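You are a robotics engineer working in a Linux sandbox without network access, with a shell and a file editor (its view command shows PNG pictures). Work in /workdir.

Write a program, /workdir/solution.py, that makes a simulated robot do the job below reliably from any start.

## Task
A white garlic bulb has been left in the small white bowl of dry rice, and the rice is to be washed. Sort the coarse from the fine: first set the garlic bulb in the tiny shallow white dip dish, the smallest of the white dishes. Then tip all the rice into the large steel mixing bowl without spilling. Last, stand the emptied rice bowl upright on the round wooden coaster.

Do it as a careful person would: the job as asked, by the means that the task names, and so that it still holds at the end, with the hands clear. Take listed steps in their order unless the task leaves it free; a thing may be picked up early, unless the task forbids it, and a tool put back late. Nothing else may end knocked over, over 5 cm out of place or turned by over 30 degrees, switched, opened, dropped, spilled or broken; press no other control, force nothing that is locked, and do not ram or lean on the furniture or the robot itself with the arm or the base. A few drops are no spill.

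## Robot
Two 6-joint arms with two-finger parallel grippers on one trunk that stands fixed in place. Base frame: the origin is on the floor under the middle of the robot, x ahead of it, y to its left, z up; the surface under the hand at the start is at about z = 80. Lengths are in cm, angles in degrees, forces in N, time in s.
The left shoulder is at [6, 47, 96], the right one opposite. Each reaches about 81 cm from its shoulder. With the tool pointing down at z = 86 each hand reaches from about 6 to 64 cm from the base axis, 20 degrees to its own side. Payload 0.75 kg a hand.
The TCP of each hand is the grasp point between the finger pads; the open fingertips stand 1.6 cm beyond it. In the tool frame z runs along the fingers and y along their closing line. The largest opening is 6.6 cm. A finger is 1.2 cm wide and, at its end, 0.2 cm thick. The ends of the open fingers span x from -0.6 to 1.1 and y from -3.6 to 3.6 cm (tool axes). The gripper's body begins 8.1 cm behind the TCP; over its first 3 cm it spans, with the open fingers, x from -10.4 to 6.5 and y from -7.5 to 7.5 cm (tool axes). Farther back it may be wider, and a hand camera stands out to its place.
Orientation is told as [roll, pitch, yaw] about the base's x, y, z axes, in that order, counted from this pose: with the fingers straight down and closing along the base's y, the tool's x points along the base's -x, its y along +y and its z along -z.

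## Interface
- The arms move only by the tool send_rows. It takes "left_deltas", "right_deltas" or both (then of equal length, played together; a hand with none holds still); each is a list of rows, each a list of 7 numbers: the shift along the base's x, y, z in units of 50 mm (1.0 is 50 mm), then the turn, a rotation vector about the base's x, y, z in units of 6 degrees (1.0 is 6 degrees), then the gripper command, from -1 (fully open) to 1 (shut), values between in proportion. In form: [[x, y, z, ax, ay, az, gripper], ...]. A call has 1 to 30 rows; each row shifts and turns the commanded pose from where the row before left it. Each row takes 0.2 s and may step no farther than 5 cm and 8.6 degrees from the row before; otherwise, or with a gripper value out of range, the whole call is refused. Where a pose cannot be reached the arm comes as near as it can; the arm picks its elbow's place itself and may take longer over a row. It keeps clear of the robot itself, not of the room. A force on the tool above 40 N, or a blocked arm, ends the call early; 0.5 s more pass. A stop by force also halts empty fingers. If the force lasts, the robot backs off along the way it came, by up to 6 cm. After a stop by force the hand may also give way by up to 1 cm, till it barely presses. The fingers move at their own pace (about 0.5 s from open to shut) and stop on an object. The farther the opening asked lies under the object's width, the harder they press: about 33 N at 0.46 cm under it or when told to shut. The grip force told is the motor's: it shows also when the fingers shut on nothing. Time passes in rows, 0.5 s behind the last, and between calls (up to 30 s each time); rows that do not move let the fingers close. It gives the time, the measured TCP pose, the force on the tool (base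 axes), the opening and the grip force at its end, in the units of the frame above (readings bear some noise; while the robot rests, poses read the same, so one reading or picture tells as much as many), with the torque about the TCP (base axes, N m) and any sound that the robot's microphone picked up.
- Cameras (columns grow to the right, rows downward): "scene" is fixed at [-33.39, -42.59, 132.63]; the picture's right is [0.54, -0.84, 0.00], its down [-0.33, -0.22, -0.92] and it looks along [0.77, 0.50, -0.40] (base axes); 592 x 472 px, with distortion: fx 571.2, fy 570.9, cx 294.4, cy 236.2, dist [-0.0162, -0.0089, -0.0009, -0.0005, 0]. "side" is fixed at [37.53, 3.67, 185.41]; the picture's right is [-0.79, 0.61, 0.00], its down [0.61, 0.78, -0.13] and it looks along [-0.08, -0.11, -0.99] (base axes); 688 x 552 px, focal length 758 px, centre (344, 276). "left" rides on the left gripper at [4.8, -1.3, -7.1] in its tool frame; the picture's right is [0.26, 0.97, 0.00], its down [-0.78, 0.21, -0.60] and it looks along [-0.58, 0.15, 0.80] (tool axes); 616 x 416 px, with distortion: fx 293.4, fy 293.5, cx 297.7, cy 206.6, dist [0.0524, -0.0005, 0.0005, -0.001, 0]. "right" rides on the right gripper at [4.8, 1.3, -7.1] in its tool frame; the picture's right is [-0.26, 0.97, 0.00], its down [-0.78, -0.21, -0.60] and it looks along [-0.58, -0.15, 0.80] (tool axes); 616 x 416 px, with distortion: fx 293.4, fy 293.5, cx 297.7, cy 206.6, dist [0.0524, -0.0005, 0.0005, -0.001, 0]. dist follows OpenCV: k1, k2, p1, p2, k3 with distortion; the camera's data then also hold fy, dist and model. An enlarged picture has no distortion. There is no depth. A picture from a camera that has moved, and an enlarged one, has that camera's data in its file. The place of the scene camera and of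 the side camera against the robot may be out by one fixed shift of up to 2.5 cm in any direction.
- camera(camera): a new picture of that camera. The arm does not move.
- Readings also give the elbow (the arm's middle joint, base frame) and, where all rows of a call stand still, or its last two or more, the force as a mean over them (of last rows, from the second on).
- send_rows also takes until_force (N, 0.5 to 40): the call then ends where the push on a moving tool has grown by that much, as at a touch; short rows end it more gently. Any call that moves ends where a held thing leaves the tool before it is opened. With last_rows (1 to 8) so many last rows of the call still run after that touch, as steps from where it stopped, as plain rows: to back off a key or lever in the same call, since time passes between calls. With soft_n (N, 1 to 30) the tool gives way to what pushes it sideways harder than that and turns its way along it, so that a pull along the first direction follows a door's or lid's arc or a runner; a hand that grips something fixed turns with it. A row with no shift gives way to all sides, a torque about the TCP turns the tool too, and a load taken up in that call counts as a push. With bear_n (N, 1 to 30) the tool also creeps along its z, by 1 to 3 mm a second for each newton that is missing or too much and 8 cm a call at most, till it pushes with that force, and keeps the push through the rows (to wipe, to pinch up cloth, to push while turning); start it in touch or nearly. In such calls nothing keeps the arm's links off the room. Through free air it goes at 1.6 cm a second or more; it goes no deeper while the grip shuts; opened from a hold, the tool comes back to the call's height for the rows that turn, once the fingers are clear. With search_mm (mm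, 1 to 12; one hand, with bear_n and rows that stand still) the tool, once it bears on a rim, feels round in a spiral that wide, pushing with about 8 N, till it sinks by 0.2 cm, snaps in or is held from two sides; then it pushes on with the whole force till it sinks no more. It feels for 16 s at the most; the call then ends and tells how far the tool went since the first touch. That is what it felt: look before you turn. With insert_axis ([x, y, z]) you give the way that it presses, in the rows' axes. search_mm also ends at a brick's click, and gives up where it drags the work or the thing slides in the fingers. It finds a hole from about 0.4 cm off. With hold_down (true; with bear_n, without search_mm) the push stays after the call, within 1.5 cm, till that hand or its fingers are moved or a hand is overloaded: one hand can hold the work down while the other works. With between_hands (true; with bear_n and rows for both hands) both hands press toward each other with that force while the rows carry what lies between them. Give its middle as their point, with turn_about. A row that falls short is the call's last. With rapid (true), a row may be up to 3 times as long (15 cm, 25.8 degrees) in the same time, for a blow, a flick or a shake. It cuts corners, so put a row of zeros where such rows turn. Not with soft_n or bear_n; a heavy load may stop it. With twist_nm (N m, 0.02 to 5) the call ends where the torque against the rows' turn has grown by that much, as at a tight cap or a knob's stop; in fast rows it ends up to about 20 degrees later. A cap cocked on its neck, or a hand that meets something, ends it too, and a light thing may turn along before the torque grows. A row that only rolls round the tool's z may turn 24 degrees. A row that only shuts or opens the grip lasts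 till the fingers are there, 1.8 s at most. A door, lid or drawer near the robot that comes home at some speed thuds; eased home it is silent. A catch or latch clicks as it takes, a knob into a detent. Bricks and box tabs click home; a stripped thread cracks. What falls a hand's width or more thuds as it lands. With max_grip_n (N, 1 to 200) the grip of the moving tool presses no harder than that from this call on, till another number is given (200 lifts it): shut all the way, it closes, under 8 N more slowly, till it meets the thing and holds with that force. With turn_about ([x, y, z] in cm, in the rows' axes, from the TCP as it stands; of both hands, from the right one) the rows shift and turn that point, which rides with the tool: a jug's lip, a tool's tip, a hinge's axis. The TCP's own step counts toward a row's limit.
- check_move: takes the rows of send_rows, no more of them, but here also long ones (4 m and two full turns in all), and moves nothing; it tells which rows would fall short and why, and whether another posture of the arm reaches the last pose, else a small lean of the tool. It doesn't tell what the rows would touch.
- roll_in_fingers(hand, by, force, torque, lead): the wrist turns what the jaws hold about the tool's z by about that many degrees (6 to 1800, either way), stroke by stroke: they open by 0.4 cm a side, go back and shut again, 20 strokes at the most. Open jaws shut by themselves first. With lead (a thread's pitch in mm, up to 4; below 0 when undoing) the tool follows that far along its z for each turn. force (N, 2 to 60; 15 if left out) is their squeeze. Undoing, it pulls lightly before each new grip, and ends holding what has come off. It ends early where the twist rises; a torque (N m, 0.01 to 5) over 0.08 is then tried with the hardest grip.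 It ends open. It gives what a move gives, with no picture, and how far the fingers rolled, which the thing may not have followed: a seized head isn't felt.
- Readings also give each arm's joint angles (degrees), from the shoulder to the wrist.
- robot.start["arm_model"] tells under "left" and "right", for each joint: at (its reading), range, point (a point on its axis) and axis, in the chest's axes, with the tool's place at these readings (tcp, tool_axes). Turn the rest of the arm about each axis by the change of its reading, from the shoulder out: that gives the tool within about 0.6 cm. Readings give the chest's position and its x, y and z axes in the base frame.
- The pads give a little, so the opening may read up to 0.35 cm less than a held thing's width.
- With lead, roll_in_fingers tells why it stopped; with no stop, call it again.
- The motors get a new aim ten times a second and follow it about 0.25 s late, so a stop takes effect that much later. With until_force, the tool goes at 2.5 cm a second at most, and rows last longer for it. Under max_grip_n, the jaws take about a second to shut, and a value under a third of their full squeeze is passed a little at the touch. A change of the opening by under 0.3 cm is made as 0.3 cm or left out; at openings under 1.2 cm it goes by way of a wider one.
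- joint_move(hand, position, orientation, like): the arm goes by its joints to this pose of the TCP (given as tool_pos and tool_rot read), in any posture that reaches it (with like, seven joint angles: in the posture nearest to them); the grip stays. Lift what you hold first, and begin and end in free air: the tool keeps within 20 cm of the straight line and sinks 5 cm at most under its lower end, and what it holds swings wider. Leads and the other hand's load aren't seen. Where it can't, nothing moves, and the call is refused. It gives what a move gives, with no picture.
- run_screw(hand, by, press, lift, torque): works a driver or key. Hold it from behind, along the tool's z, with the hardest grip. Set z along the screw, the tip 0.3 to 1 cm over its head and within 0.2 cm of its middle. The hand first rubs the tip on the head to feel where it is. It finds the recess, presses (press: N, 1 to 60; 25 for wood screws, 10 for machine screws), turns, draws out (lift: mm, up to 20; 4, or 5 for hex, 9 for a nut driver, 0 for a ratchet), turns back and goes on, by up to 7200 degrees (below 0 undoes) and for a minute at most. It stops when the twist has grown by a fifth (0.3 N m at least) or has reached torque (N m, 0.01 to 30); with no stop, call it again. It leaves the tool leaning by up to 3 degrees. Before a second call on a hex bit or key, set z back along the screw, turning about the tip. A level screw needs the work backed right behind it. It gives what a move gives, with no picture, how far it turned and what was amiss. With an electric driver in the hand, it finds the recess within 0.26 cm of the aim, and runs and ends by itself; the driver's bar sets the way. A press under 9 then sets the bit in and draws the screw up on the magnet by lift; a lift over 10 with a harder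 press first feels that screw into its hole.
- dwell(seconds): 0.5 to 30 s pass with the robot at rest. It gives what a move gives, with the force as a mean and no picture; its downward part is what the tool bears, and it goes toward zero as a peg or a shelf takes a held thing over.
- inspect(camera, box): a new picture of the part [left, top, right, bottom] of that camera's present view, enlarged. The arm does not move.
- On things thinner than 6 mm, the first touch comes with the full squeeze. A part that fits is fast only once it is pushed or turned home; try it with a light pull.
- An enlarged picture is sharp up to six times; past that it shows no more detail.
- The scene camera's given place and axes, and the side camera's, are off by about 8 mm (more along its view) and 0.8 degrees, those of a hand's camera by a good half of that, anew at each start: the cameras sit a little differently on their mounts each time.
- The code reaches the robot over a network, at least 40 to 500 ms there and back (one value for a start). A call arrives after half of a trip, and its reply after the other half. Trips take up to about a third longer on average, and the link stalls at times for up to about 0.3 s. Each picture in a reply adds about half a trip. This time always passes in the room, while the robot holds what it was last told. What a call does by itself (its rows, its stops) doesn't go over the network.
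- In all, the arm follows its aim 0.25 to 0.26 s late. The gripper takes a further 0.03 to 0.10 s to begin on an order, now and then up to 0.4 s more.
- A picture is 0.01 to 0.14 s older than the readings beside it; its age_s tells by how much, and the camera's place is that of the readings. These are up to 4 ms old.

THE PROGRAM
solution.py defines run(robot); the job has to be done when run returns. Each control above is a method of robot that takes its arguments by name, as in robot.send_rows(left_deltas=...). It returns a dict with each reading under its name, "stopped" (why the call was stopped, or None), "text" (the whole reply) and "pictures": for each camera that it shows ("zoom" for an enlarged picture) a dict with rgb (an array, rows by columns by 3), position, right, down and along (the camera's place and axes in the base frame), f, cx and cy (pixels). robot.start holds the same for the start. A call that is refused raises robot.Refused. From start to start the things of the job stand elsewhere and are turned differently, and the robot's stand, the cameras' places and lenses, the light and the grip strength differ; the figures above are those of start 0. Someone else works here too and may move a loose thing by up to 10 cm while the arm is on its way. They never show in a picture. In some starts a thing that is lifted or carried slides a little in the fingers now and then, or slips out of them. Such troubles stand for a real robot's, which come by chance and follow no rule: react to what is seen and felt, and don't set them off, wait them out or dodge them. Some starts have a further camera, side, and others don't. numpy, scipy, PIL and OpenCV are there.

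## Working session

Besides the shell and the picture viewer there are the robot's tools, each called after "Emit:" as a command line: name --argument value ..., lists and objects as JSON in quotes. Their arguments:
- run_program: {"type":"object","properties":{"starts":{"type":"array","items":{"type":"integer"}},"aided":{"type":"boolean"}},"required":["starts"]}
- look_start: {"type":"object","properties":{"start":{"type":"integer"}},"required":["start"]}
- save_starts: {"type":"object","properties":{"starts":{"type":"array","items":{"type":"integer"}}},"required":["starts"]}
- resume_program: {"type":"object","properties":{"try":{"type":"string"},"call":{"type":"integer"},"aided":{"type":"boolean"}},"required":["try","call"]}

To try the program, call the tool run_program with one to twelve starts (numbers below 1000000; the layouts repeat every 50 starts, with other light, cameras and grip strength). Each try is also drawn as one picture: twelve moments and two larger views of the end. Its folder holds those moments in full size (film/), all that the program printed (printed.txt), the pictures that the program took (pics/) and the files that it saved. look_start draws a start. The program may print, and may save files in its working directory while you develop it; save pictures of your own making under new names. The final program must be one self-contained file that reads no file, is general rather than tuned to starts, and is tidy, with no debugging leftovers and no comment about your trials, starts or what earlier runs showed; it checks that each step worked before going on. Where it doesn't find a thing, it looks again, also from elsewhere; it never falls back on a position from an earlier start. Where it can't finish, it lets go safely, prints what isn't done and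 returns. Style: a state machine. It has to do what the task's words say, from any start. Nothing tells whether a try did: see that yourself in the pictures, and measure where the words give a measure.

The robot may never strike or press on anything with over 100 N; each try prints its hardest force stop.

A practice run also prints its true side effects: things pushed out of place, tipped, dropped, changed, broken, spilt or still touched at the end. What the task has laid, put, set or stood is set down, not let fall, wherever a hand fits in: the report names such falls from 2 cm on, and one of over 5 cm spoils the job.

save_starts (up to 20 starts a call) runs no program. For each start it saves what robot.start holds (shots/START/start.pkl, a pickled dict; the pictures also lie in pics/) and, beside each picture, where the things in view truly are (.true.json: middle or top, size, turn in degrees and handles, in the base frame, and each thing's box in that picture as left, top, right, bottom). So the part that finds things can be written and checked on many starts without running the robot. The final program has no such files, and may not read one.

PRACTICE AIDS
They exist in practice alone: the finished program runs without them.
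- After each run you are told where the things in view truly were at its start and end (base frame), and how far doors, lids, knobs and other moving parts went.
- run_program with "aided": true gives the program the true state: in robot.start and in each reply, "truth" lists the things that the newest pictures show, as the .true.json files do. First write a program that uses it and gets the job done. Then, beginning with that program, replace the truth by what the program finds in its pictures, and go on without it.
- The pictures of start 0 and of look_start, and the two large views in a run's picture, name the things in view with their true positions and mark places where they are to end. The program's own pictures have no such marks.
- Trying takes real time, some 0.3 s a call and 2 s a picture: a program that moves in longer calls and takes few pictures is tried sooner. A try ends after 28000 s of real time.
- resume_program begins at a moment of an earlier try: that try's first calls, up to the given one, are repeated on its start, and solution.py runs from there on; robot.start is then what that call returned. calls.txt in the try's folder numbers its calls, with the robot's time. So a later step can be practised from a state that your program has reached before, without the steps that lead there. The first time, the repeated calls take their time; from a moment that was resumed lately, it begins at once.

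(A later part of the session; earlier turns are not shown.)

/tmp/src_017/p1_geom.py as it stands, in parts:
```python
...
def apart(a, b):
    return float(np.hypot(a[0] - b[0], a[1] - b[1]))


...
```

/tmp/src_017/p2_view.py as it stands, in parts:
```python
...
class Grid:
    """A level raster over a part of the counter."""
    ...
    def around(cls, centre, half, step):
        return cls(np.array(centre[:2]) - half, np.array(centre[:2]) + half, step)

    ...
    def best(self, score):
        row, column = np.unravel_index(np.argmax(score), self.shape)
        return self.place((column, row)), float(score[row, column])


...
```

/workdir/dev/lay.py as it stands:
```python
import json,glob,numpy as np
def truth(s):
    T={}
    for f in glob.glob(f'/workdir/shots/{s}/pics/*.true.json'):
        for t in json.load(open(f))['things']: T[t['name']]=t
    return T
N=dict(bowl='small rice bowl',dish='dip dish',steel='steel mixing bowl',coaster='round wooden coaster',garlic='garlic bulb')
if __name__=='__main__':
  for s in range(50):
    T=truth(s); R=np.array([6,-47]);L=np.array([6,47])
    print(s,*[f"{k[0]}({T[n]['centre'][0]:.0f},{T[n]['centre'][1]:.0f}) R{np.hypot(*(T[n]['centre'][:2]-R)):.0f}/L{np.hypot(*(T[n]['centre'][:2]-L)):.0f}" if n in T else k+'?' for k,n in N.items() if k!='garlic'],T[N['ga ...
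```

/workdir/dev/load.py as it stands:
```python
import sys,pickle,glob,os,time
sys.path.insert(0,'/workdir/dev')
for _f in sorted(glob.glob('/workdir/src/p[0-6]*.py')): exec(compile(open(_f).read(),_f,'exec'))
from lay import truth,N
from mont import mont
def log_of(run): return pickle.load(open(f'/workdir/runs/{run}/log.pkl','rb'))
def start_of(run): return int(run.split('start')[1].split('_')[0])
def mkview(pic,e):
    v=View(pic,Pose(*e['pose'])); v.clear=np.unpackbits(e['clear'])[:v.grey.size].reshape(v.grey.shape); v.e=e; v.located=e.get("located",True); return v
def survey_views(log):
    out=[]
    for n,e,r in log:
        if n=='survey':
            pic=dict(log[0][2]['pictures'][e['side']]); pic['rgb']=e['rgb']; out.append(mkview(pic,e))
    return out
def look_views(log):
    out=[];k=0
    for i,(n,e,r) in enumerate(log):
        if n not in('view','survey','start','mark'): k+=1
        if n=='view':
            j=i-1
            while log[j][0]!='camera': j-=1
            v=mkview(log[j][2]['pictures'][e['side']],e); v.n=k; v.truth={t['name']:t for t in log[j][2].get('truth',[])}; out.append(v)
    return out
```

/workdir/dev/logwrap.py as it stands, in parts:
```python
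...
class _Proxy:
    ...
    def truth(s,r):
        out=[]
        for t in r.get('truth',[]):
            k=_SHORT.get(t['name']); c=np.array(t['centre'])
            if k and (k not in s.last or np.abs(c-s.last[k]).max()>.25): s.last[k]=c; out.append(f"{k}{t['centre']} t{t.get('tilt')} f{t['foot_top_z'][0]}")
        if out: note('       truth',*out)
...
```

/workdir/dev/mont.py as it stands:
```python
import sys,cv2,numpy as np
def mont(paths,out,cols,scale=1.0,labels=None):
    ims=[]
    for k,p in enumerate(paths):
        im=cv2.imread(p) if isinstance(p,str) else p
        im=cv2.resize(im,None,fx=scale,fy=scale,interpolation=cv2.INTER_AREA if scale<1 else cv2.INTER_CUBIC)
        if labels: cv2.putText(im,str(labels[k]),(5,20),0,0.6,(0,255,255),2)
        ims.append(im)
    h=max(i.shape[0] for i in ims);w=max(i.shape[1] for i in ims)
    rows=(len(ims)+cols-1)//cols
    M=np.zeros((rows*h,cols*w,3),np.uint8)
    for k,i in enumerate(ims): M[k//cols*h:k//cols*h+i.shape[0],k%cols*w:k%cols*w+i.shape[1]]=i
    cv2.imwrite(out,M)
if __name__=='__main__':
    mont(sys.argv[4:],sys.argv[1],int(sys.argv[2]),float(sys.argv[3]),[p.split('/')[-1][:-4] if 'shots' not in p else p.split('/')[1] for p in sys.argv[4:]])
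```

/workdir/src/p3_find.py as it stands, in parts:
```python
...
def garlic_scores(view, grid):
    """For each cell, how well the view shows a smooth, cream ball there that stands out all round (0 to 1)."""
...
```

```bash
cd /workdir; cat src/p6_job.py
```

```text
# ------------------------------------------------------------------ the job

class Job:
    """The state machine. Each state is a method that returns the next state, or None at the end."""

    MOST_VISITS = 6
    MOST_REGRIPS = 2
    RIM_OPENING = 3.2

    def __init__(self, robot):
        self.robot = robot
        self.counter = Counter()
        self.hands = [Hand(robot, side, self.counter) for side in ("right", "left")]
        self.hand = self.hands[0]
        self.views = []
        self.where = {}
        self.doubted = set()
        self.regrips = 0
        self.garlic_in_dish = self.bowl_empty = self.rice_in_steel = self.bowl_on_coaster = False

    def run(self):
        state, visits = self.survey, {}
        while state is not None:
            visits[state] = visits.get(state, 0) + 1
            try:
                if visits[state] > self.MOST_VISITS * (3 if state in (self.review, self.recover) else 1):
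                    raise Hopeless(f"{state.__name__} keeps failing")
                state = state()
            except (Trouble, self.robot.Refused) as trouble:
                print(f"{state.__name__}: {trouble}")
                state = self.recover
            except Hopeless as reason:
                print(f"Giving up: {reason}")
                self.let_go()
                state = None
        steps = {"set the garlic in the dip dish": self.garlic_in_dish,
                 "tip the rice into the steel bowl": self.bowl_empty and self.rice_in_steel,
                 "stand the rice bowl on the coaster": self.bowl_on_coaster}
        left = [step for step, done in steps.items() if not done]
        print("Not done: " + "; ".join(left) if left else "Done.")

    # ---- helpers

    @property
    def watcher(self):
        return self.hands[self.hand is self.hands[0]]

    def use(self, hand):
        """Work with this hand; the other one gets out of its way."""
        self.hand = hand
        self.watcher.park()
        return hand

    def nearest_hand(self, place):
        return min(self.hands, key=lambda hand: apart(hand.arm.shoulder, place) - 5 * (hand is self.hand))

    def known(self, *kinds):
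        return {kind: self.where[kind] for kind in kinds if kind in self.where}

    def spot(self, kind, view):
        """Whether the view shows the thing near its last place; if so, its place is put right."""
        last, others = self.where[kind], self.known(STEEL) if kind is not STEEL else {}
        grid = Grid.around(last, 17 + kind.radius, 0.1 if kind is GARLIC else 0.2)
        foot = sight([view], kind, grid, others, last) if view.located else None
        if foot is not None:
            self.where[kind] = foot
            self.doubted.discard(kind)
        return foot is not None

    def find(self, kind):
        """Look for the thing with an empty hand, from several places if need be, until it is seen from above."""
        for _ in range(2):
            last = self.where[kind]
            hand = self.use(self.nearest_hand(last))
            hand.withdraw()
            for pose in views_from_above(hand, last + UP * kind.height * 0.8):
                hand.swing(pose)
                view = hand.look(remember=True)
                if self.spot(kind, view):
                    break
            else:
                raise Trouble(f"the {kind.name} is not to be seen")
            if apart(last, self.where[kind]) < 2.5:
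                break
        return view

    def peek(self, kind, pose, things):
        """Look past the load for the thing that it is to be set on at this pose; False if the thing isn't seen."""
        hand = self.hand
        view = hand.look()
        for height in (7, 15):
            hand.move(plan_peek(hand, view, kind, self.where[kind], pose.shifted(UP * height), things), pace=1.5)
            view = hand.look()
            self.check_load()
            if self.spot(kind, view):
                return True
        self.doubted.add(kind)
        return False

    def watch(self):
        """A view of the free hand's camera, less what the laden hand hides."""
        worker = self.hand
        return self.watcher.look(hidden=[worker.pose.carry(body) for body in (HAND_BODY, worker.load.body)])

    def watch_steel(self, path):
        """The free hand's view of the steel bowl, from a place clear of the laden hand's path; None if it has none."""
        for pose in views_from_aside(self.watcher, self.where[STEEL], hull_points(self.hand, path)):
            self.watcher.swing(pose)
            view = self.watch()
            if self.spot(STEEL, view):
                return view
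        self.doubted.add(STEEL)
        return None

    def approach(self, kind, pose, height):
        """Come to just short of a pose for gripping; returns the pose as the thing's place there asks for it."""
        hand, last = self.hand, self.where[kind]
        hand.swing(pose.backed(HOVER))
        hand.look()
        hand.move(pose.backed(pose.p[2] + height), pace=1.5)
        view = hand.look()
        if kind is GARLIC:
            foot = sight([view], kind, Grid.around(last, 5, 0.1), {})
        else:
            foot = fit_rim(view, kind, last)
        if foot is None or apart(foot, last) > 1.2:
            raise Trouble(f"the {kind.name} is not where it was")
        self.where[kind] = foot
        pose = pose.shifted(foot - last)
        hand.move(pose.backed(pose.p[2] + 2), pace=0.7)
        return pose

    def pinch_garlic(self, pose):
        self.hand.move(pose, pace=0.4)
        self.hand.set_opening(0.0, force=15)
        self.hand.load = Load(GARLIC, Pose(-PAD, np.eye(3)), pose, TOP + 11)
        self.check_load()

    def check_load(self):
        if not self.hand.holds():
            raise Trouble(f"the {self.hand.load.kind.name} is not in the hand")

    def needs_regrip(self, slide):
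        """Whether the bowl has slid so far in the fingers that it had better be taken anew before the pour."""
        self.check_load()
        self.hand.look()
        needed = self.hand.load.slide > slide and not self.bowl_empty and self.regrips < self.MOST_REGRIPS
        if needed:
            print("The rice bowl has slid in the fingers; taking it anew.")
            self.regrips += 1
        return needed

    def release(self, opening):
        hand = self.hand
        hand.load = None
        hand.set_opening(opening)
        hand.withdraw()
        hand.set_opening(FULL_OPENING)

    def let_go(self):
        """Put back whatever is held, and take both hands away."""
        for step in (self.watcher.park, self.put_back, self.hand.park):
            try:
                step()
            except (Trouble, self.robot.Refused) as trouble:
                print(f"let_go: {trouble}")

    # ---- states

    def survey(self):
        """Measure the cameras' mounts, map the counter and find the things on it."""
        groups, last_views = [], []
        for hand in self.hands:
            self.use(hand)
            pictures = [self.robot.start["pictures"][hand.side]]
            for x, y, z in ((29, 33, 112), (34, 21, 107), (29, 9, 109)):
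                hand.move(Pose(np.array([x, y * hand.sign, z], float), TOOL_DOWN))
                pictures.append(hand.picture())
            hand.mount = measure_mount([hand.view_of(p)[0] for p in pictures], hand.told_mount) or hand.told_mount
            views, readings = zip(*map(hand.view_of, pictures))
            groups.append(views)
            last_views.append((views[-1], readings[-1]))
        self.counter.build(groups)
        for hand, last in zip(self.hands, last_views):
            hand.adopt(*last)
        self.views = [view for group in groups for view in group]
        return self.search

    def search(self):
        """Find the four round things in the survey's pictures, taking more of them for as long as one is missing."""
        grid = Grid((12, -55), (72, 55), 0.2)
        further = [(hand, np.array([x, y * hand.sign, z], float)) for hand in self.hands
                   for x, y, z in ((40, 30, 106), (40, 10, 104), (22, 14, 116), (24, 48, 114))]
        while True:
            for kind in (STEEL, COASTER, BOWL, DISH):
                if kind not in self.where:
                    foot = sight(self.views, kind, grid, self.known(STEEL, BOWL))
                    if foot is not None:
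                        self.where[kind] = foot
            missing = [kind.name for kind in (STEEL, COASTER, BOWL, DISH) if kind not in self.where]
            if not missing:
                self.where[GARLIC] = self.where[BOWL]
                self.use(self.hands[0])
                return self.review
            if not further:
                raise Hopeless("not found: " + ", ".join(missing))
            hand, place = further.pop(0)
            self.use(hand).swing(Pose(place, leaning(-20.0 * hand.sign, 10.0)))
            view = hand.look(remember=True)
            self.views += [view] * view.located

    def review(self):
        """See how far the job has got, and choose the next step."""
        for kind in list(self.doubted):
            self.find(kind)
        self.garlic_in_dish = garlic_in(self.find(DISH), DISH, self.where[DISH]) is not None
        if not self.garlic_in_dish:
            return self.seek_garlic
        self.where[GARLIC] = self.where[DISH]
        area = rice_area(self.find(BOWL), BOWL, self.where[BOWL])
        if area is None:
            raise Trouble("the inside of the rice bowl is not to be seen")
        foot, self.bowl_empty = self.where[BOWL], area < FEW_GRAINS
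        self.bowl_on_coaster = self.bowl_empty and foot[2] > TOP and apart(foot, self.where[COASTER]) < 1.8
        return self.finish if self.bowl_on_coaster else self.take_bowl

    def seek_garlic(self):
        """Find the garlic: in the rice bowl or, if it has slipped, on the counter."""
        place = garlic_in(self.find(BOWL), BOWL, self.where[BOWL])
        if place is None:
            self.find(GARLIC)
        else:
            self.where[GARLIC] = place
        return self.take_garlic if apart(self.where[GARLIC], self.where[DISH]) > DISH.radius - 1.5 else self.review

    def take_garlic(self):
        garlic, bowl = self.where[GARLIC], self.where[BOWL]
        in_bowl, off = apart(garlic, bowl) < BOWL.radius, apart(garlic, bowl)
        things, yaw_wish = self.known(STEEL, BOWL, DISH), None
        point = at_height(garlic, TOP + 1.9)
        if in_bowl:
            del things[BOWL]
            share = 0.0 if off < 0.5 else min(1.0, 1.5 / off)
            point = at_height(bowl + share * (garlic - bowl), TOP + 3.05)
            yaw_wish = bearing(garlic - bowl) if off > 0.8 else None
        plans = []
        for hand in self.hands:
            cost, pose = plan_pinch(hand, point, things, yaw_wish)
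            plans.append((cost + plan_pinch(hand, self.where[DISH] + UP * 2.6, self.known(STEEL, BOWL))[0], hand, pose))
        cost, hand, pose = min(plans, key=lambda plan: plan[0])
        if cost >= IMPOSSIBLE:
            raise Hopeless("no hand reaches both the garlic and the dip dish")
        self.use(hand)
        pose = self.approach(BOWL if in_bowl else GARLIC, pose, 5)
        self.pinch_garlic(pose)
        if in_bowl:
            # A first grip also pinches grains. Lift, lay the bulb on top of the rice, and take it clean.
            hand.move(pose.shifted(UP * 3.2), pace=0.7)
            self.check_load()
            hand.lower(pose.shifted(UP * 1.15))
            hand.load = None
            hand.set_opening(hand.opening + 0.8)
            self.pinch_garlic(pose.shifted(UP * 0.5))
        hand.rise()
        self.check_load()
        return self.put_garlic

    def put_garlic(self):
        hand, dish, things = self.hand, self.where[DISH], self.known(STEEL, BOWL)
        cost, pose = plan_pinch(hand, at_height(dish, TOP + 3.05), things)
        if cost >= IMPOSSIBLE or not self.peek(DISH, pose, things):
            return self.put_back
        if apart(dish, self.where[DISH]) > 1.5:
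            return self.put_garlic
        pose = pose.shifted(self.where[DISH] - dish)
        hand.move(pose.shifted(UP * 4), pace=1.0)
        hand.look()
        hand.lower(pose)
        self.check_load()
        self.release(hand.opening + 0.6)
        return self.review

    def take_bowl(self):
        bowl, things = self.where[BOWL], self.known(STEEL, DISH, GARLIC)
        cost, hand, grip, pose = plan_grip(self.hands, bowl, self.where[STEEL],
                                           self.where[COASTER] + UP * COASTER.height, things)
        if cost >= IMPOSSIBLE:
            raise Hopeless("no hand reaches both the rice bowl and the steel bowl")
        self.use(hand).set_opening(self.RIM_OPENING)
        pose = self.approach(BOWL, pose, 6)
        hand.move(pose, pace=0.6)
        hand.set_opening(1.3)
        hand.set_opening(0.0)
        lifted = raised(hand, pose, bowl)
        hand.load = Load(BOWL, grip, pose, lifted.p[2])
        self.check_load()
        for goal, pace in ((pose.shifted(UP * 3), 0.7), (lifted, 1.7)):
            hand.move(goal, pace=pace)
            if self.needs_regrip(0.6):
                return self.put_back
        return self.stand_bowl if self.bowl_empty else self.pour

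    def pour(self):
        """Carry the bowl level to the steel bowl, and tip it once the free hand has seen that one under it."""
        hand, steel, plans = self.hand, self.where[STEEL], []
        for tipping, poses in plan_pours(hand, hand.load.grip, steel):
            carrying, level = plan_level(hand, hand.load.grip, hand.pose, poses.pick(0))
            plans.append((carrying + tipping, [level, *map(poses.pick, range(len(TILTS)))]))
        cost, poses = min(plans, key=lambda plan: plan[0])
        if cost >= IMPOSSIBLE:
            return self.put_back
        hand.move(poses[0], pace=2.5, spin=5.0)
        following = self.put_back
        if not self.needs_regrip(1.0) and (view := self.watch_steel(poses)):
            following = self.pour if apart(steel, self.where[STEEL]) > 2.0 else self.tip(poses, view)
        self.watcher.park()
        return following

    def tip(self, poses, before):
        """Tip the bowl through the poses and back; returns the next state by what then shows in the steel bowl."""
        hand = self.hand
        hand.move(poses[1].shifted(UP * 1.0), pace=1.5, spin=4.0)
        for part in (poses[1:3], poses[3:6], poses[6:]):
            self.check_load()
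            hand.move(*part, pace=0.8, spin=2.0)
        self.robot.dwell(seconds=1.5)
        hand.move(*poses[-2::-1], pace=2.0, spin=6.0)
        self.check_load()
        area = rice_area(self.watch(), STEEL, self.where[STEEL], before)
        self.rice_in_steel = area is not None and area > HEAP
        self.bowl_empty = self.rice_in_steel or area is None
        return self.stand_bowl if self.bowl_empty else self.put_back

    def stand_bowl(self):
        hand, coaster, things = self.hand, self.where[COASTER], self.known(STEEL, DISH, GARLIC)
        foot, grip = coaster + UP * COASTER.height, hand.load.grip
        cost, pose = plan_stand(hand, grip, foot, hand.pose, things)
        if cost >= IMPOSSIBLE:
            return self.put_back
        hand.move(raised(hand, pose, foot), pace=2.0, spin=5.0)
        if not self.peek(COASTER, pose, things):
            return self.put_back
        if apart(coaster, self.where[COASTER]) > 1.5:
            return self.stand_bowl
        stand = (pose @ grip.inverse()).shifted(self.where[COASTER] - coaster)
        hand.set_down(stand)
        self.check_load()
        self.where[BOWL] = stand.p
        self.release(self.RIM_OPENING)
        return self.review

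    def put_back(self):
        """Return the load to where it was taken, so that a free hand can look round and take it anew."""
        hand, load = self.hand, self.hand.load
        if hand.holds():
            pose = load.origin @ load.grip
            if apart(hand.pose.p, pose.p) > 2.5:
                hand.rise()
                over = raised(hand, pose, load.origin.p) if load.kind is BOWL else pose.backed(load.height)
                hand.move(over, pace=1.5, spin=4.0)
            if load.kind is GARLIC:
                hand.lower(pose.shifted(UP * 0.5))
            else:
                hand.set_down(load.origin)
            self.release(hand.opening + 0.8 if load.kind is GARLIC else self.RIM_OPENING)
        return self.review if hand.load is None else self.recover

    def recover(self):
        """After a mishap: go on with what is still held, or free the hand and look at how things stand."""
        hand = self.hand
        self.watcher.park()
        if hand.holds():
            hand.rise()
            if hand.load.kind is GARLIC:
                return self.put_garlic
            return self.stand_bowl if self.bowl_empty else self.pour
        if hand.load is not None:
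            self.where[hand.load.kind] = at_height(hand.pose.p, TOP)
        self.release(max(hand.opening, self.RIM_OPENING))
        return self.review if GARLIC in self.where else self.survey

    def finish(self):
        if not self.rice_in_steel:
            self.rice_in_steel = (rice_area(self.find(STEEL), STEEL, self.where[STEEL]) or 0.0) > HEAP
        self.hand.park()
        self.watcher.park()


def run(robot):
    Job(robot).run()
```

```bash
cd /workdir; ls runs/021_start50 runs/021_start50/film; cat runs/021_start52/printed.txt; grep -n "" runs/021_start52/notes.txt | sed -n 30,130p | cut -c1-170
```

```text
runs/021_start50:
calls.txt
film
film.png
log.pkl
notes.txt
pics
printed.txt
solution.py

runs/021_start50/film:
00_0s.png
01_20s.png
02_42s.png
03_58s.png
04_76s.png
05_96s.png
06_123s.png
07_151s.png
08_182s.png
09_215s.png
10_257s.png
11_287s.png
scenario drop:0.7
put_garlic: the garlic bulb is not in the hand
take_garlic: the garlic bulb is not where it was
Done.
30:  #20 look r True tool [ 40.04 -21.73  96.66] shift [ 0.04  0.26 -0.26] tilt [-1.38 -1.85  3.67]
31:  #21 43.50 r 10 [40.08, -22.14, 89.39] [2.2, 0.7, 36.8] F [2.7, 3.0, 5.6] w 6.59 0.00  err [-0.1 -0.3  0.1] 0.5 sag [ 0.5 -0.   0.6]
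32:  #22 look r True tool [ 40.06 -21.91  89.21] shift [-0.02  0.23 -0.18] tilt [-1.33 -1.82  4.09]
33:  #23 46.20 r 9 [40.13, -21.99, 86.23] [2.1, 0.3, 36.1] F [2.9, 1.3, 5.9] w 6.59 0.00  err [-0.1 -0.2 -0. ] 0.4 sag [0.6 0.1 0.6]
34:  #24 48.90 r 10 [40.13, -21.76, 84.12] [2.5, 0.6, 35.7] F [3.2, 1.8, 5.2] w 6.59 0.00  err [-0.1  0.1 -0.1] 0.4 sag [ 0.7 -0.   0.7]
35:       truth g[40.2, -21.6, 84.0] t2 f81.3
36:  #25 51.30 r 5 [40.1, -21.77, 83.97] [2.4, 0.7, 35.7] F [4.0, 3.4, 5.3] w 5.36 12.20 
37:       truth g[40.2, -21.5, 83.7] t6 f80.8
38:  #26 53.70 r 9 [40.4, -21.64, 87.45] [2.3, 0.6, 35.8] F [-1.4, -0.7, -9.5] w 5.31 15.30  err [0.2 0.2 0. ] 0.2 sag [ 0.4 -0.1  0.7]
39:       truth g[40.6, -21.3, 87.2] t6 f84.2
40:  #27 55.50 r 6 [40.18, -21.94, 86.53] [1.9, 0.8, 35.9] F [2.6, 2.7, 5.4] w 5.31 15.00  err [-0.  -0.1  0.1] 0.3 sag [0.5 0.  0.5]
41:       truth g[40.3, -21.6, 86.3] t7 f83.3
42:  #28 57.50 r 7 [40.2, -21.91, 85.18] [1.9, 0.8, 35.8] F [0.7, -0.8, 3.8] w 5.31 15.10  err [-0.  -0.1 -0.2] 0.3 sag [0.6 0.1 0.7]
43:       truth g[40.4, -21.6, 84.9] t7 f81.9
44:  #29 58.90 r 3 [40.14, -21.82, 85.13] [2.3, 0.7, 35.9] F [3.0, 2.3, 3.9] w 6.10 0.00 
45:       truth g[40.1, -21.8, 84.2] t10 f81.0
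46:  #30 60.70 r 6 [40.1, -21.81, 84.73] [2.3, 0.5, 36.3] F [2.2, 0.6, 4.6] w 6.10 0.10  err [-0.1  0.  -0. ] 0.4 sag [ 0.7 -0.   0.7]
47:  #31 63.00 r 5 [40.11, -21.82, 84.67] [2.3, 0.5, 36.3] F [2.6, 1.6, 3.7] w 5.38 12.90 
48:  #32 66.20 r 13 [40.3, -21.75, 91.23] [2.4, 0.3, 36.4] F [0.3, 0.5, -8.9] w 5.35 15.90  err [0.2 0.1 0. ] 0.2 sag [0.5 0.  0.7]
49:       truth g[40.3, -21.7, 90.6] t11 f87.4
50:STATE put_garlic
51:  #33 69.00 r 11 [34.26, -13.21, 91.21] [2.3, 0.3, 36.2] F [-10.5, -13.7, -1.9] w 5.35 16.30  err [-0.   0.1 -0. ] 0.2 sag [ 0.5 -0.   0.7]
52:       truth g[34.2, -13.1, 90.6] t11 f87.3
53:  #34 70.50 r 3 [34.29, -13.19, 91.23] [2.3, 0.2, 36.2] F [-6.5, -8.8, -0.2] w 6.55 0.00 
54:       truth g[41.7, -14.9, 82.1] t125 f78.0
55:  #35 74.90 r 5 [34.27, -13.24, 91.27] [2.1, 0.5, 36.3] F [-10.7, -13.5, -2.2] w 0.00 26.00 
56:EXC Trouble('the garlic bulb is not in the hand')
57:STATE recover
58:  #36 76.30 r 3 [34.24, -13.18, 91.28] [2.3, 0.5, 36.4] F [-7.2, -7.3, -0.1] w 3.21 0.10 
59:  #37 78.50 r 8 [34.3, -13.11, 94.51] [2.4, 0.3, 36.5] F [-1.3, -0.3, -9.3] w 3.21 0.10  err [0.1 0.1 0.2] 0.2 sag [ 0.4 -0.   0.5]
60:  #38 80.30 r 6 [34.25, -13.22, 97.24] [2.4, 0.4, 36.6] F [-0.5, -0.7, -8.8] w 3.21 0.10  err [ 0.  -0.   0.1] 0.2 sag [ 0.4 -0.   0.4]
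61:  #39 81.70 r 3 [34.34, -13.25, 97.53] [2.2, 0.4, 36.1] F [-1.2, -2.0, -6.9] w 6.59 0.10 
62:STATE review
63:  #40 83.90 r 8 [30.78, -11.45, 101.19] [2.1, 0.1, 51.0] F [-0.8, -0.3, -8.9] w 6.59 0.10  err [0.3 0.1 0. ] 0.5 sag [0.1 0.2 0.4]
64:  #41 look r True tool [ 30.92 -11.1  100.86] shift [ 0.14  0.35 -0.33] tilt [-0.88 -2.2   3.4 ]
65:     sight dip dish [31.84 -9.27 80.  ]
66:     garlic_in dip dish None
67:STATE seek_garlic
68:  #42 86.60 r 8 [37.62, -23.42, 101.48] [2.1, 0.6, 33.3] F [14.6, 11.0, 4.2] w 6.59 0.10  err [-0.1  0.3  0.1] 0.2 sag [ 0.1 -0.1  0.3]
69:  #43 look r True tool [ 37.68 -23.13 101.2 ] shift [ 0.06  0.29 -0.28] tilt [-1.44 -1.96  3.45]
70:     sight rice bowl [ 39.88 -21.87  80.  ]
71:     garlic_in rice bowl None
72:  #44 89.00 r 7 [32.72, -15.12, 100.42] [2.5, -0.1, 46.8] F [-10.2, -12.2, -4.7] w 6.59 0.10  err [ 0.1  0.1 -0.9] 0.4 sag [-0.1 -0.1  1.1]
73:  #45 look r True tool [ 32.86 -14.82 100.09] shift [ 0.14  0.3  -0.33] tilt [-1.01 -2.16  3.5 ]
74:     sight garlic bulb [ 41.3 -14.3  80. ]
75:  #46 91.50 r 7 [39.43, -16.39, 101.48] [2.0, 0.5, 39.3] F [-10.8, -9.3, -4.9] w 6.59 0.10  err [ 0.1 -0.1  0.2] 0.3 sag [-0.1  0.   1. ]
76:  #47 look r True tool [ 39.48 -16.1  101.16] shift [ 0.05  0.29 -0.32] tilt [-1.28 -2.06  3.27]
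77:     sight garlic bulb [ 41.2 -14.4  80. ]
78:STATE take_garlic
79:  #48 95.10 r 12 [40.97, -14.59, 97.43] [2.7, -0.9, 76.5] F [-12.7, -12.1, -2.5] w 6.59 0.10  err [-0.3 -0.3  0.1] 0.5 sag [0.3 0.1 0.8]
80:  #49 look r True tool [ 40.97 -14.36  97.13] shift [-0.    0.23 -0.3 ] tilt [-1.32 -1.98  3.42]
81:  #50 98.50 r 11 [41.02, -14.45, 88.34] [2.5, -0.9, 76.8] F [3.3, 1.6, 6.5] w 6.59 0.00  err [-0.3 -0.2  0.1] 0.4 sag [0.6 0.1 0.7]
82:  #51 look r True tool [ 41.01 -14.25  88.1 ] shift [-0.01  0.2  -0.24] tilt [-1.24 -1.88  3.98]
83:     sight garlic bulb None
84:EXC Trouble('the garlic bulb is not where it was')
85:STATE recover
86:  #52 100.10 r 3 [41.02, -14.45, 88.28] [2.6, -0.8, 76.8] F [2.1, 1.6, 5.7] w 6.59 0.20 
87:  #53 102.30 r 8 [41.06, -14.26, 91.07] [2.7, -0.8, 76.8] F [-1.3, -1.2, -8.2] w 6.59 0.10  err [ 0.   0.2 -0.2] 0.1 sag [ 0.5 -0.   0.9]
88:  #54 104.60 r 8 [41.2, -14.45, 97.36] [2.7, -0.8, 77.0] F [-0.8, -0.8, -8.9] w 6.59 0.00  err [0.1 0.  0.1] 0.2 sag [0.4 0.  0.8]
89:  #55 105.80 r 3 [41.35, -14.53, 97.48] [2.2, -0.8, 76.6] F [4.9, 4.6, -3.0] w 6.59 0.00 
90:STATE review
91:  #56 108.80 r 12 [30.61, -11.4, 101.44] [1.8, -0.7, 51.6] F [11.2, 15.1, 4.2] w 6.59 0.00  err [0.2 0.1 0.2] 0.9 sag [0.2 0.1 0.6]
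92:  #57 look r True tool [ 30.74 -11.07 101.11] shift [ 0.13  0.33 -0.33] tilt [-0.9  -2.21  3.41]
93:     sight dip dish [31.84 -9.27 80.  ]
94:     garlic_in dip dish None
95:STATE seek_garlic
96:  #58 111.50 r 8 [37.55, -23.57, 101.85] [1.8, 0.2, 32.9] F [14.0, 10.3, 3.9] w 6.59 0.10  err [-0.2  0.1  0.5] 0.6 sag [ 0.3 -0.1  0.1]
97:  #59 look r True tool [ 37.63 -23.26 101.58] shift [ 0.08  0.31 -0.27] tilt [-1.47 -1.96  3.45]
98:     sight rice bowl [ 39.88 -21.87  80.  ]
99:     garlic_in rice bowl None
100:  #60 114.40 r 8 [39.46, -16.65, 100.56] [2.5, 0.4, 39.3] F [-14.0, -12.8, -6.8] w 6.59 0.00  err [ 0.2 -0.2 -0.7] 0.6 sag [0.3 0.2 0.8]
101:  #61 look r True tool [ 39.52 -16.32 100.23] shift [ 0.06  0.33 -0.33] tilt [-1.3  -2.08  3.34]
102:     sight garlic bulb [ 41.2 -14.5  80. ]
103:STATE take_garlic
104:  #62 116.90 r 6 [41.42, -14.53, 97.38] [2.4, 0.8, 36.9] F [-15.0, -12.4, -3.8] w 6.59 0.00  err [-0.   0.   0.1] 0.2 sag [0.3 0.1 0.7]
105:  #63 look r True tool [ 41.45 -14.24  97.07] shift [ 0.03  0.29 -0.31] tilt [-1.25 -2.06  3.43]
106:  #64 120.20 r 11 [41.19, -14.65, 88.14] [2.0, 0.7, 36.8] F [2.9, 3.3, 6.0] w 6.59 0.10  err [-0.3 -0.1 -0.1] 0.4 sag [0.7 0.  0.8]
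107:  #65 look r True tool [ 41.2  -14.41  87.92] shift [ 0.01  0.24 -0.22] tilt [-1.16 -1.97  3.99]
108:     sight garlic bulb [ 41.2 -14.3  80. ]
109:  #66 123.20 r 9 [41.57, -14.09, 85.32] [2.0, 0.5, 36.0] F [4.5, 3.1, 6.9] w 6.59 0.10  err [0.  0.2 0.2] 0.4 sag [ 0.5 -0.1  0.6]
110:       truth g[41.3, -14.4, 82.2] t122 f78.1 b[40.9, -22.3, 83.8] t31 f77.2
111:  #67 125.80 r 10 [41.53, -14.19, 83.2] [2.6, 0.8, 35.8] F [2.0, 4.7, 7.5] w 6.59 0.10  err [0.  0.1 0.1] 0.5 sag [ 0.5 -0.1  0.5]
112:       truth g[41.2, -13.9, 82.3] t114 f78.6 b[42.8, -21.5, 84.6] t61 f76.2
113:  #68 128.20 r 5 [41.55, -14.43, 82.96] [2.5, 1.2, 35.7] F [-1.6, -0.6, 6.7] w 5.19 12.80 
114:       truth g[41.8, -14.3, 82.5] t104 f78.9 b[43.3, -21.1, 84.7] t65 f76.2 c[47.5, -9.8, 80.7] t0 f80.0
115:  #69 131.80 r 15 [41.92, -14.69, 90.69] [2.2, 1.9, 35.5] F [-2.6, -2.4, -9.7] w 5.19 12.40  err [ 0.4 -0.3 -0.5] 0.8 sag [0.4 0.3 1. ]
116:       truth g[42.2, -14.5, 90.3] t103 f86.6 b[42.1, -25.4, 82.8] t0 f80.0
117:STATE put_garlic
118:  #70 look r True tool [ 41.9  -14.45  90.44] shift [-0.02  0.24 -0.25] tilt [-1.21 -2.    3.82]
119:  #71 136.70 r 19 [21.91, -19.08, 92.08] [2.5, -0.4, 46.4] F [8.3, 12.1, -0.9] w 5.19 12.80  err [-0.2  0.1  0.8] 0.9 sag [0.4 0.1 0.3]
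120:       truth g[22.3, -18.9, 91.6] t104 f87.9
121:  #72 look r True tool [ 22.11 -18.75  91.84] shift [ 0.2   0.33 -0.24] tilt [-0.62 -2.14  4.2 ]
122:     sight dip dish [31.78 -9.22 80.  ]
123:  #73 141.60 r 19 [31.69, -9.46, 87.54] [1.8, 1.7, 45.8] F [-10.9, -13.7, -0.3] w 5.19 12.80  err [-0.2 -0.2 -0.8] 0.8 sag [0.7 0.1 1. ]
124:       truth g[32.0, -9.3, 87.0] t103 f83.4
125:  #74 look r True tool [31.76 -9.21 87.28] shift [ 0.07  0.25 -0.26] tilt [-0.73 -2.02  4.11]
126:  #75 144.20 r 7 [31.94, -9.14, 85.46] [2.1, 0.5, 45.8] F [2.1, 4.0, 4.6] w 5.19 12.70  err [-0.   0.   0.1] 0.3 sag [0.7 0.  0.9]
127:       truth g[32.2, -8.9, 85.0] t103 f81.3
128:  #76 146.20 r 7 [32.04, -9.24, 84.22] [2.0, 1.2, 45.7] F [-1.2, -1.6, 4.0] w 5.19 12.70  err [ 0.1 -0.1 -0.1] 0.4 sag [0.7 0.1 1. ]
129:       truth g[32.3, -9.0, 83.7] t103 f80.1
130:  #77 147.70 r 3 [32.04, -9.26, 84.18] [1.9, 1.3, 45.8] F [-1.9, -3.1, 3.4] w 5.80 0.10 
```

```bash
cd /workdir; cat dev/t_v.py; cat dev/logwrap.py; ls runs/021_start52/pics | head -40
```

```text
from load import *
run=sys.argv[1]; V=look_views(log_of(run)); want=[int(a) for a in sys.argv[2:]]
ims=[];lab=[]
for v in V:
    if v.n in want:
        im=v.rgb[...,::-1].astype(np.uint8).copy(); cs,_=cv2.findContours(1-v.clear,cv2.RETR_LIST,cv2.CHAIN_APPROX_NONE); cv2.drawContours(im,cs,-1,(0,0,255),1)
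        ims.append(im); lab.append(f"{v.n} {v.e['side'][0]} {v.located}")
mont(ims,'/tmp/m.png',3,0.7,lab)

# ---- development logging
import pickle as _pk, traceback as _tb, time as _tm
_GRIP=[]; _LOG=[]; _TXT=[]
def note(*a):
    _TXT.append(' '.join(np.array2string(x,precision=2,suppress_small=True) if isinstance(x,np.ndarray) else (f'{x:.2f}' if isinstance(x,float) else str(x)) for x in a))
_SHORT={'garlic bulb':'g','small rice bowl':'b','dip dish':'d','steel mixing bowl':'s','round wooden coaster':'c'}
class _Proxy:
    def __init__(s,r): s._r=r; s.start=r.start; s.Refused=r.Refused; s.n=0; s.last={}; _LOG.append(('start',{},dict(r.start))); s.truth(r.start)
    def truth(s,r):
        out=[]
        for t in r.get('truth',[]):
            k=_SHORT.get(t['name']); c=np.array(t['centre'])
            if k and (k not in s.last or np.abs(c-s.last[k]).max()>.25): s.last[k]=c; out.append(f"{k}{t['centre']} t{t.get('tilt')} f{t['foot_top_z'][0]}")
        if out: note('       truth',*out)
    def __getattr__(s,name):
        def call(**kw):
            r=getattr(s._r,name)(**kw); s.n+=1; _LOG.append((name,kw,dict(r)))
            side='left' if 'left_deltas' in kw else 'right'
            if name=='send_rows':
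                note(f'  #{s.n}',r['time_s'],side[0],len(kw[side+'_deltas']),r[side+'_tool_pos'],r[side+'_tool_rot'],'F',r[side+'_ft_force'],'w',r[side+'_width'],r[side+'_finger_force'],r['stopped'] or '',*[f'{k}={v}' for k,v in r.items() if k not in _LOG[0][2] and 'mean force' not in k and 'allow a turn' not in k and k!='truth'])
            s.truth(r)
            return r
        return call
def _logview(tag,v,hand,**k): _LOG.append((tag,dict(side=hand.side,pose=tuple(v.pose),clear=np.packbits(v.clear),tool=tuple(hand.pose),mount=tuple(hand.mount),**k),None))
_look=Hand.look
def _look2(self,*a,**k):
    v=_look(self,*a,**k); _logview('view',v,self,located=v.located)
    note(f'  #{self.robot.n} look',self.side[0],v.located,'tool',self.pose.p,'shift',self.shift,'tilt',rotvec_of(self.tilt)); return v
Hand.look=_look2
def _wrap_state(name):
    f=getattr(Job,name)
    def g(self):
        note('STATE',name); _LOG.append(('mark',dict(state=name,where={k.name:v for k,v in self.where.items()},grip=tuple(_GRIP[-1]) if _GRIP else ()),None))
        try: r=f(self)
        except Exception as e: note('EXC',repr(e)); raise
        if name=='survey':
            for i,v in enumerate(self.views): _logview('survey',v,self.hands[i//4],rgb=v.rgb.astype(np.uint8))
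            for h in self.hands: note('mount',h.side,h.mount.p-h.told_mount.p)
        return r
    g.__name__=name; setattr(Job,name,g)
for _n in ('survey','search','review','seek_garlic','take_garlic','put_garlic','take_bowl','pour','stand_bowl','recover','finish','let_go','put_back'): _wrap_state(_n)
def _wrap_fn(name,show):
    f=globals()[name]
    def g(*a,**k):
        r=f(*a,**k); t=show(a,r)
        if t: note('    ',name,*t)
        return r
    globals()[name]=g
_wrap_fn('sight',lambda a,r:(a[1].name,r))
_wrap_fn('rice_area',lambda a,r:(a[1].name,r))
_wrap_fn('garlic_in',lambda a,r:(a[1].name,r))
_wrap_fn('plan_grip',lambda a,r:(float(r[0]),r[1].side,'lean',float(np.degrees(np.arcsin(r[2].R[1,2]))),r[3].p))
_sd=Hand.set_down
def _sd2(self,stand):
    _sd(self,stand); note('     set_down',self.pose.p-(stand@self.load.grip).p)
Hand.set_down=_sd2
_wrap_fn('measure_grip',lambda a,r:(_GRIP.append(a[2]),r and float(r[1]))[1:])
_mv=Hand.move
def _mv2(self,*goals,**k):
    _mv(self,*goals,**k); g=goals[-1]; _TXT[[i for i,t in enumerate(_TXT) if t.startswith('  #')][-1]]+=' err '+str(np.round(self.pose.p-g.p,1))+f' {g.distance(self.pose)[1]:.1f} sag '+str(np.round(self.sag[:3],1))
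Hand.move=_mv2
_run=run
def run(robot):
    t=_tm.process_time()
    try: _run(_Proxy(robot))
    except Exception: note(_tb.format_exc()); print(_tb.format_exc()[-600:])
    note('cpu',_tm.process_time()-t)
    _pk.dump(_LOG,open('log.pkl','wb')); open('notes.txt','w').write('\n'.join(_TXT)+'\n')
000_left.json
000_left.png
000_right.json
000_right.png
000_scene.json
000_scene.png
000_side.json
000_side.png
002_right.json
002_right.png
005_right.json
005_right.png
007_right.json
007_right.png
011_left.json
011_left.png
013_left.json
013_left.png
016_left.json
016_left.png
020_right.json
020_right.png
023_right.json
023_right.png
025_right.json
025_right.png
028_right.json
028_right.png
053_right.json
053_right.png
056_right.json
056_right.png
058_right.json
058_right.png
060_right.json
060_right.png
063_right.json
063_right.png
066_right.json
066_right.png
```

View /workdir/runs/021_start52/film.png

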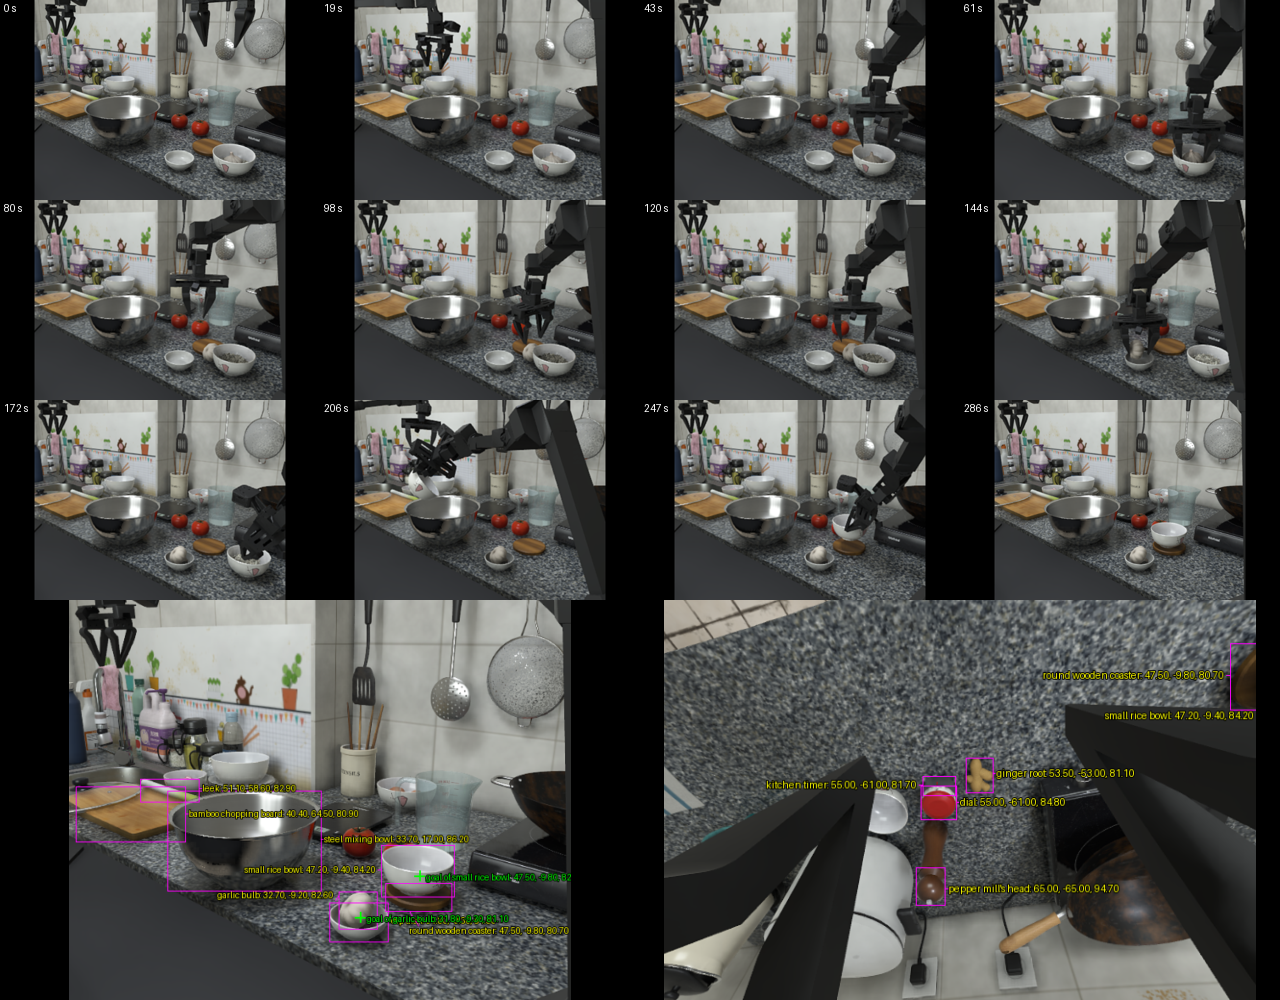

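```bash
cd /workdir/dev; cat load.py; python3 t_v.py 021_start52 45 47 49 51 63 65
```

```text
import sys,pickle,glob,os,time
sys.path.insert(0,'/workdir/dev')
for _f in sorted(glob.glob('/workdir/src/p[0-6]*.py')): exec(compile(open(_f).read(),_f,'exec'))
from lay import truth,N
from mont import mont
def log_of(run): return pickle.load(open(f'/workdir/runs/{run}/log.pkl','rb'))
def start_of(run): return int(run.split('start')[1].split('_')[0])
def mkview(pic,e):
    v=View(pic,Pose(*e['pose'])); v.clear=np.unpackbits(e['clear'])[:v.grey.size].reshape(v.grey.shape); v.e=e; v.located=e.get("located",True); return v
def survey_views(log):
    out=[]
    for n,e,r in log:
        if n=='survey':
            pic=dict(log[0][2]['pictures'][e['side']]); pic['rgb']=e['rgb']; out.append(mkview(pic,e))
    return out
def look_views(log):
    out=[];k=0
    for i,(n,e,r) in enumerate(log):
        if n not in('view','survey','start','mark'): k+=1
        if n=='view':
            j=i-1
            while log[j][0]!='camera': j-=1
            v=mkview(log[j][2]['pictures'][e['side']],e); v.n=k; v.truth={t['name']:t for t in log[j][2].get('truth',[])}; out.append(v)
    return out
```

View /tmp/m.png

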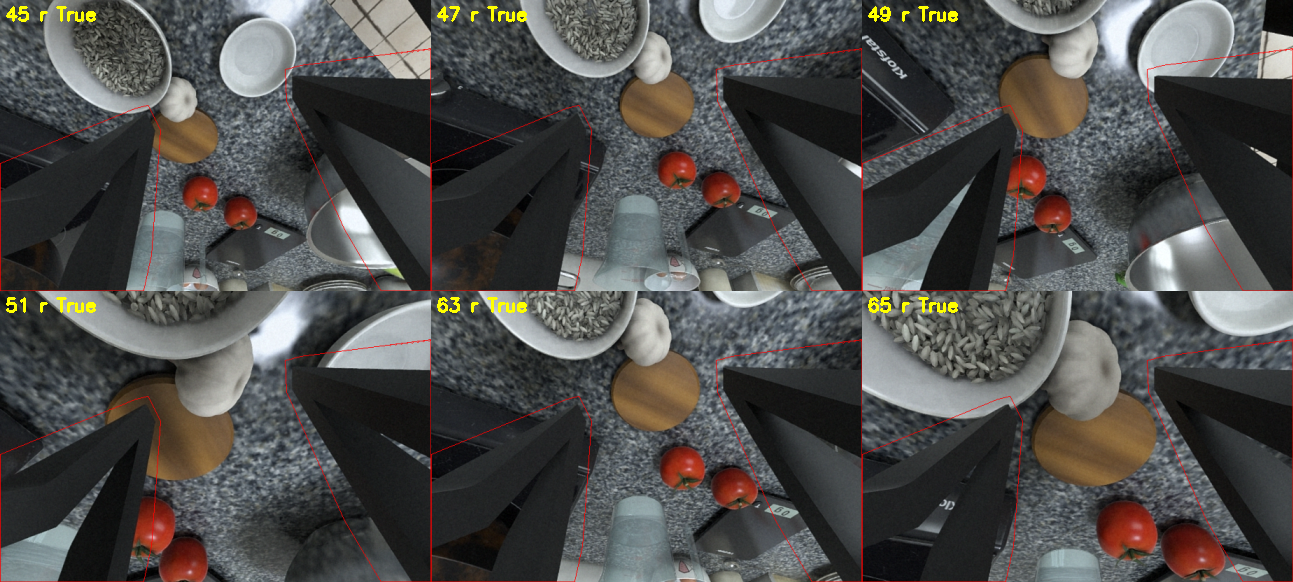

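```bash
cd /workdir/dev; cat > t_gs.py <<'E'
from load import *
for run in sys.argv[1:]:
    for v in look_views(log_of(run)):
        t=v.truth.get('garlic bulb')
        if not t or v.e['tool'][0][2]>102: continue
        c=np.array(t['centre'])
        if c[2]>83 or apart(c,v.e['tool'][0])>4: continue
        g=Grid.around(c,5,0.1); p,s=g.best(garlic_scores(v,g))
        print(run,v.n,'toolz %.0f'%v.e['tool'][0][2],c,np.round(p-c[:2],1),'%.2f'%s)
E
python3 t_gs.py 021_start50 021_start52 021_start42 021_start43 021_start47 021_start48 021_start49 021_start53 021_start54; grep -h scenario ../runs/021*/printed.txt
```

```text
021_start50 62 toolz 101 [ 33.4 -20.5  82.1] [ 0.5 -0.6] 0.78
021_start50 64 toolz 97 [ 33.4 -20.5  82.1] [-0.1 -0.6] 0.46
021_start50 66 toolz 88 [ 33.4 -20.5  82.1] [ 0.3 -0.4] 0.82
021_start50 88 toolz 101 [ 36.9 -12.2  82.8] [-0.6 -0.1] 0.84
021_start50 135 toolz 100 [ 36.9 -12.2  82.8] [-0.6 -0.1] 0.82
021_start52 47 toolz 101 [ 41.7 -14.9  82.1] [-0.5  0.5] 0.58
021_start52 49 toolz 97 [ 41.7 -14.9  82.1] [-0.5  0.5] 0.55
021_start52 51 toolz 88 [ 41.7 -14.9  82.1] [-0.4  0.4] 0.46
021_start52 61 toolz 100 [ 41.7 -14.9  82.1] [-0.5  0.4] 0.58
021_start52 63 toolz 97 [ 41.7 -14.9  82.1] [-0.7  0.8] 0.63
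021_start52 65 toolz 88 [ 41.7 -14.9  82.1] [-0.5  0.6] 0.52
021_start52 82 toolz 101 [32.7 -9.2 82.6] [-0.2  0.9] 0.76
021_start52 131 toolz 101 [32.7 -9.2 82.6] [-0.2  0.9] 0.76
021_start47 45 toolz 101 [ 34.6 -18.6  82.6] [-0.4 -0.3] 0.77
021_start47 47 toolz 97 [ 34.6 -18.6  82.6] [ 0.1 -0.4] 0.53
021_start47 49 toolz 88 [ 34.6 -18.6  82.6] [-0.4 -0.3] 0.61
021_start54 45 toolz 101 [ 39.5 -16.9  82.6] [-0.5 -0.5] 0.79
021_start54 47 toolz 97 [ 39.5 -16.9  82.6] [-0.5 -0.5] 0.63
021_start54 49 toolz 88 [ 39.5 -16.9  82.6] [-0.5 -0.9] 0.63
scenario move:s:pour:120:9
scenario move:s:pour:-110:9
scenario drop:0.5
scenario move:d:put_garlic:-60:9
scenario move:c:stand_bowl:-100:9
scenario drop:0.38
scenario move:b:take_garlic:200:8
scenario drop:0.7
scenario move:b:take_bowl:-90:9
scenario drop:0.55
```

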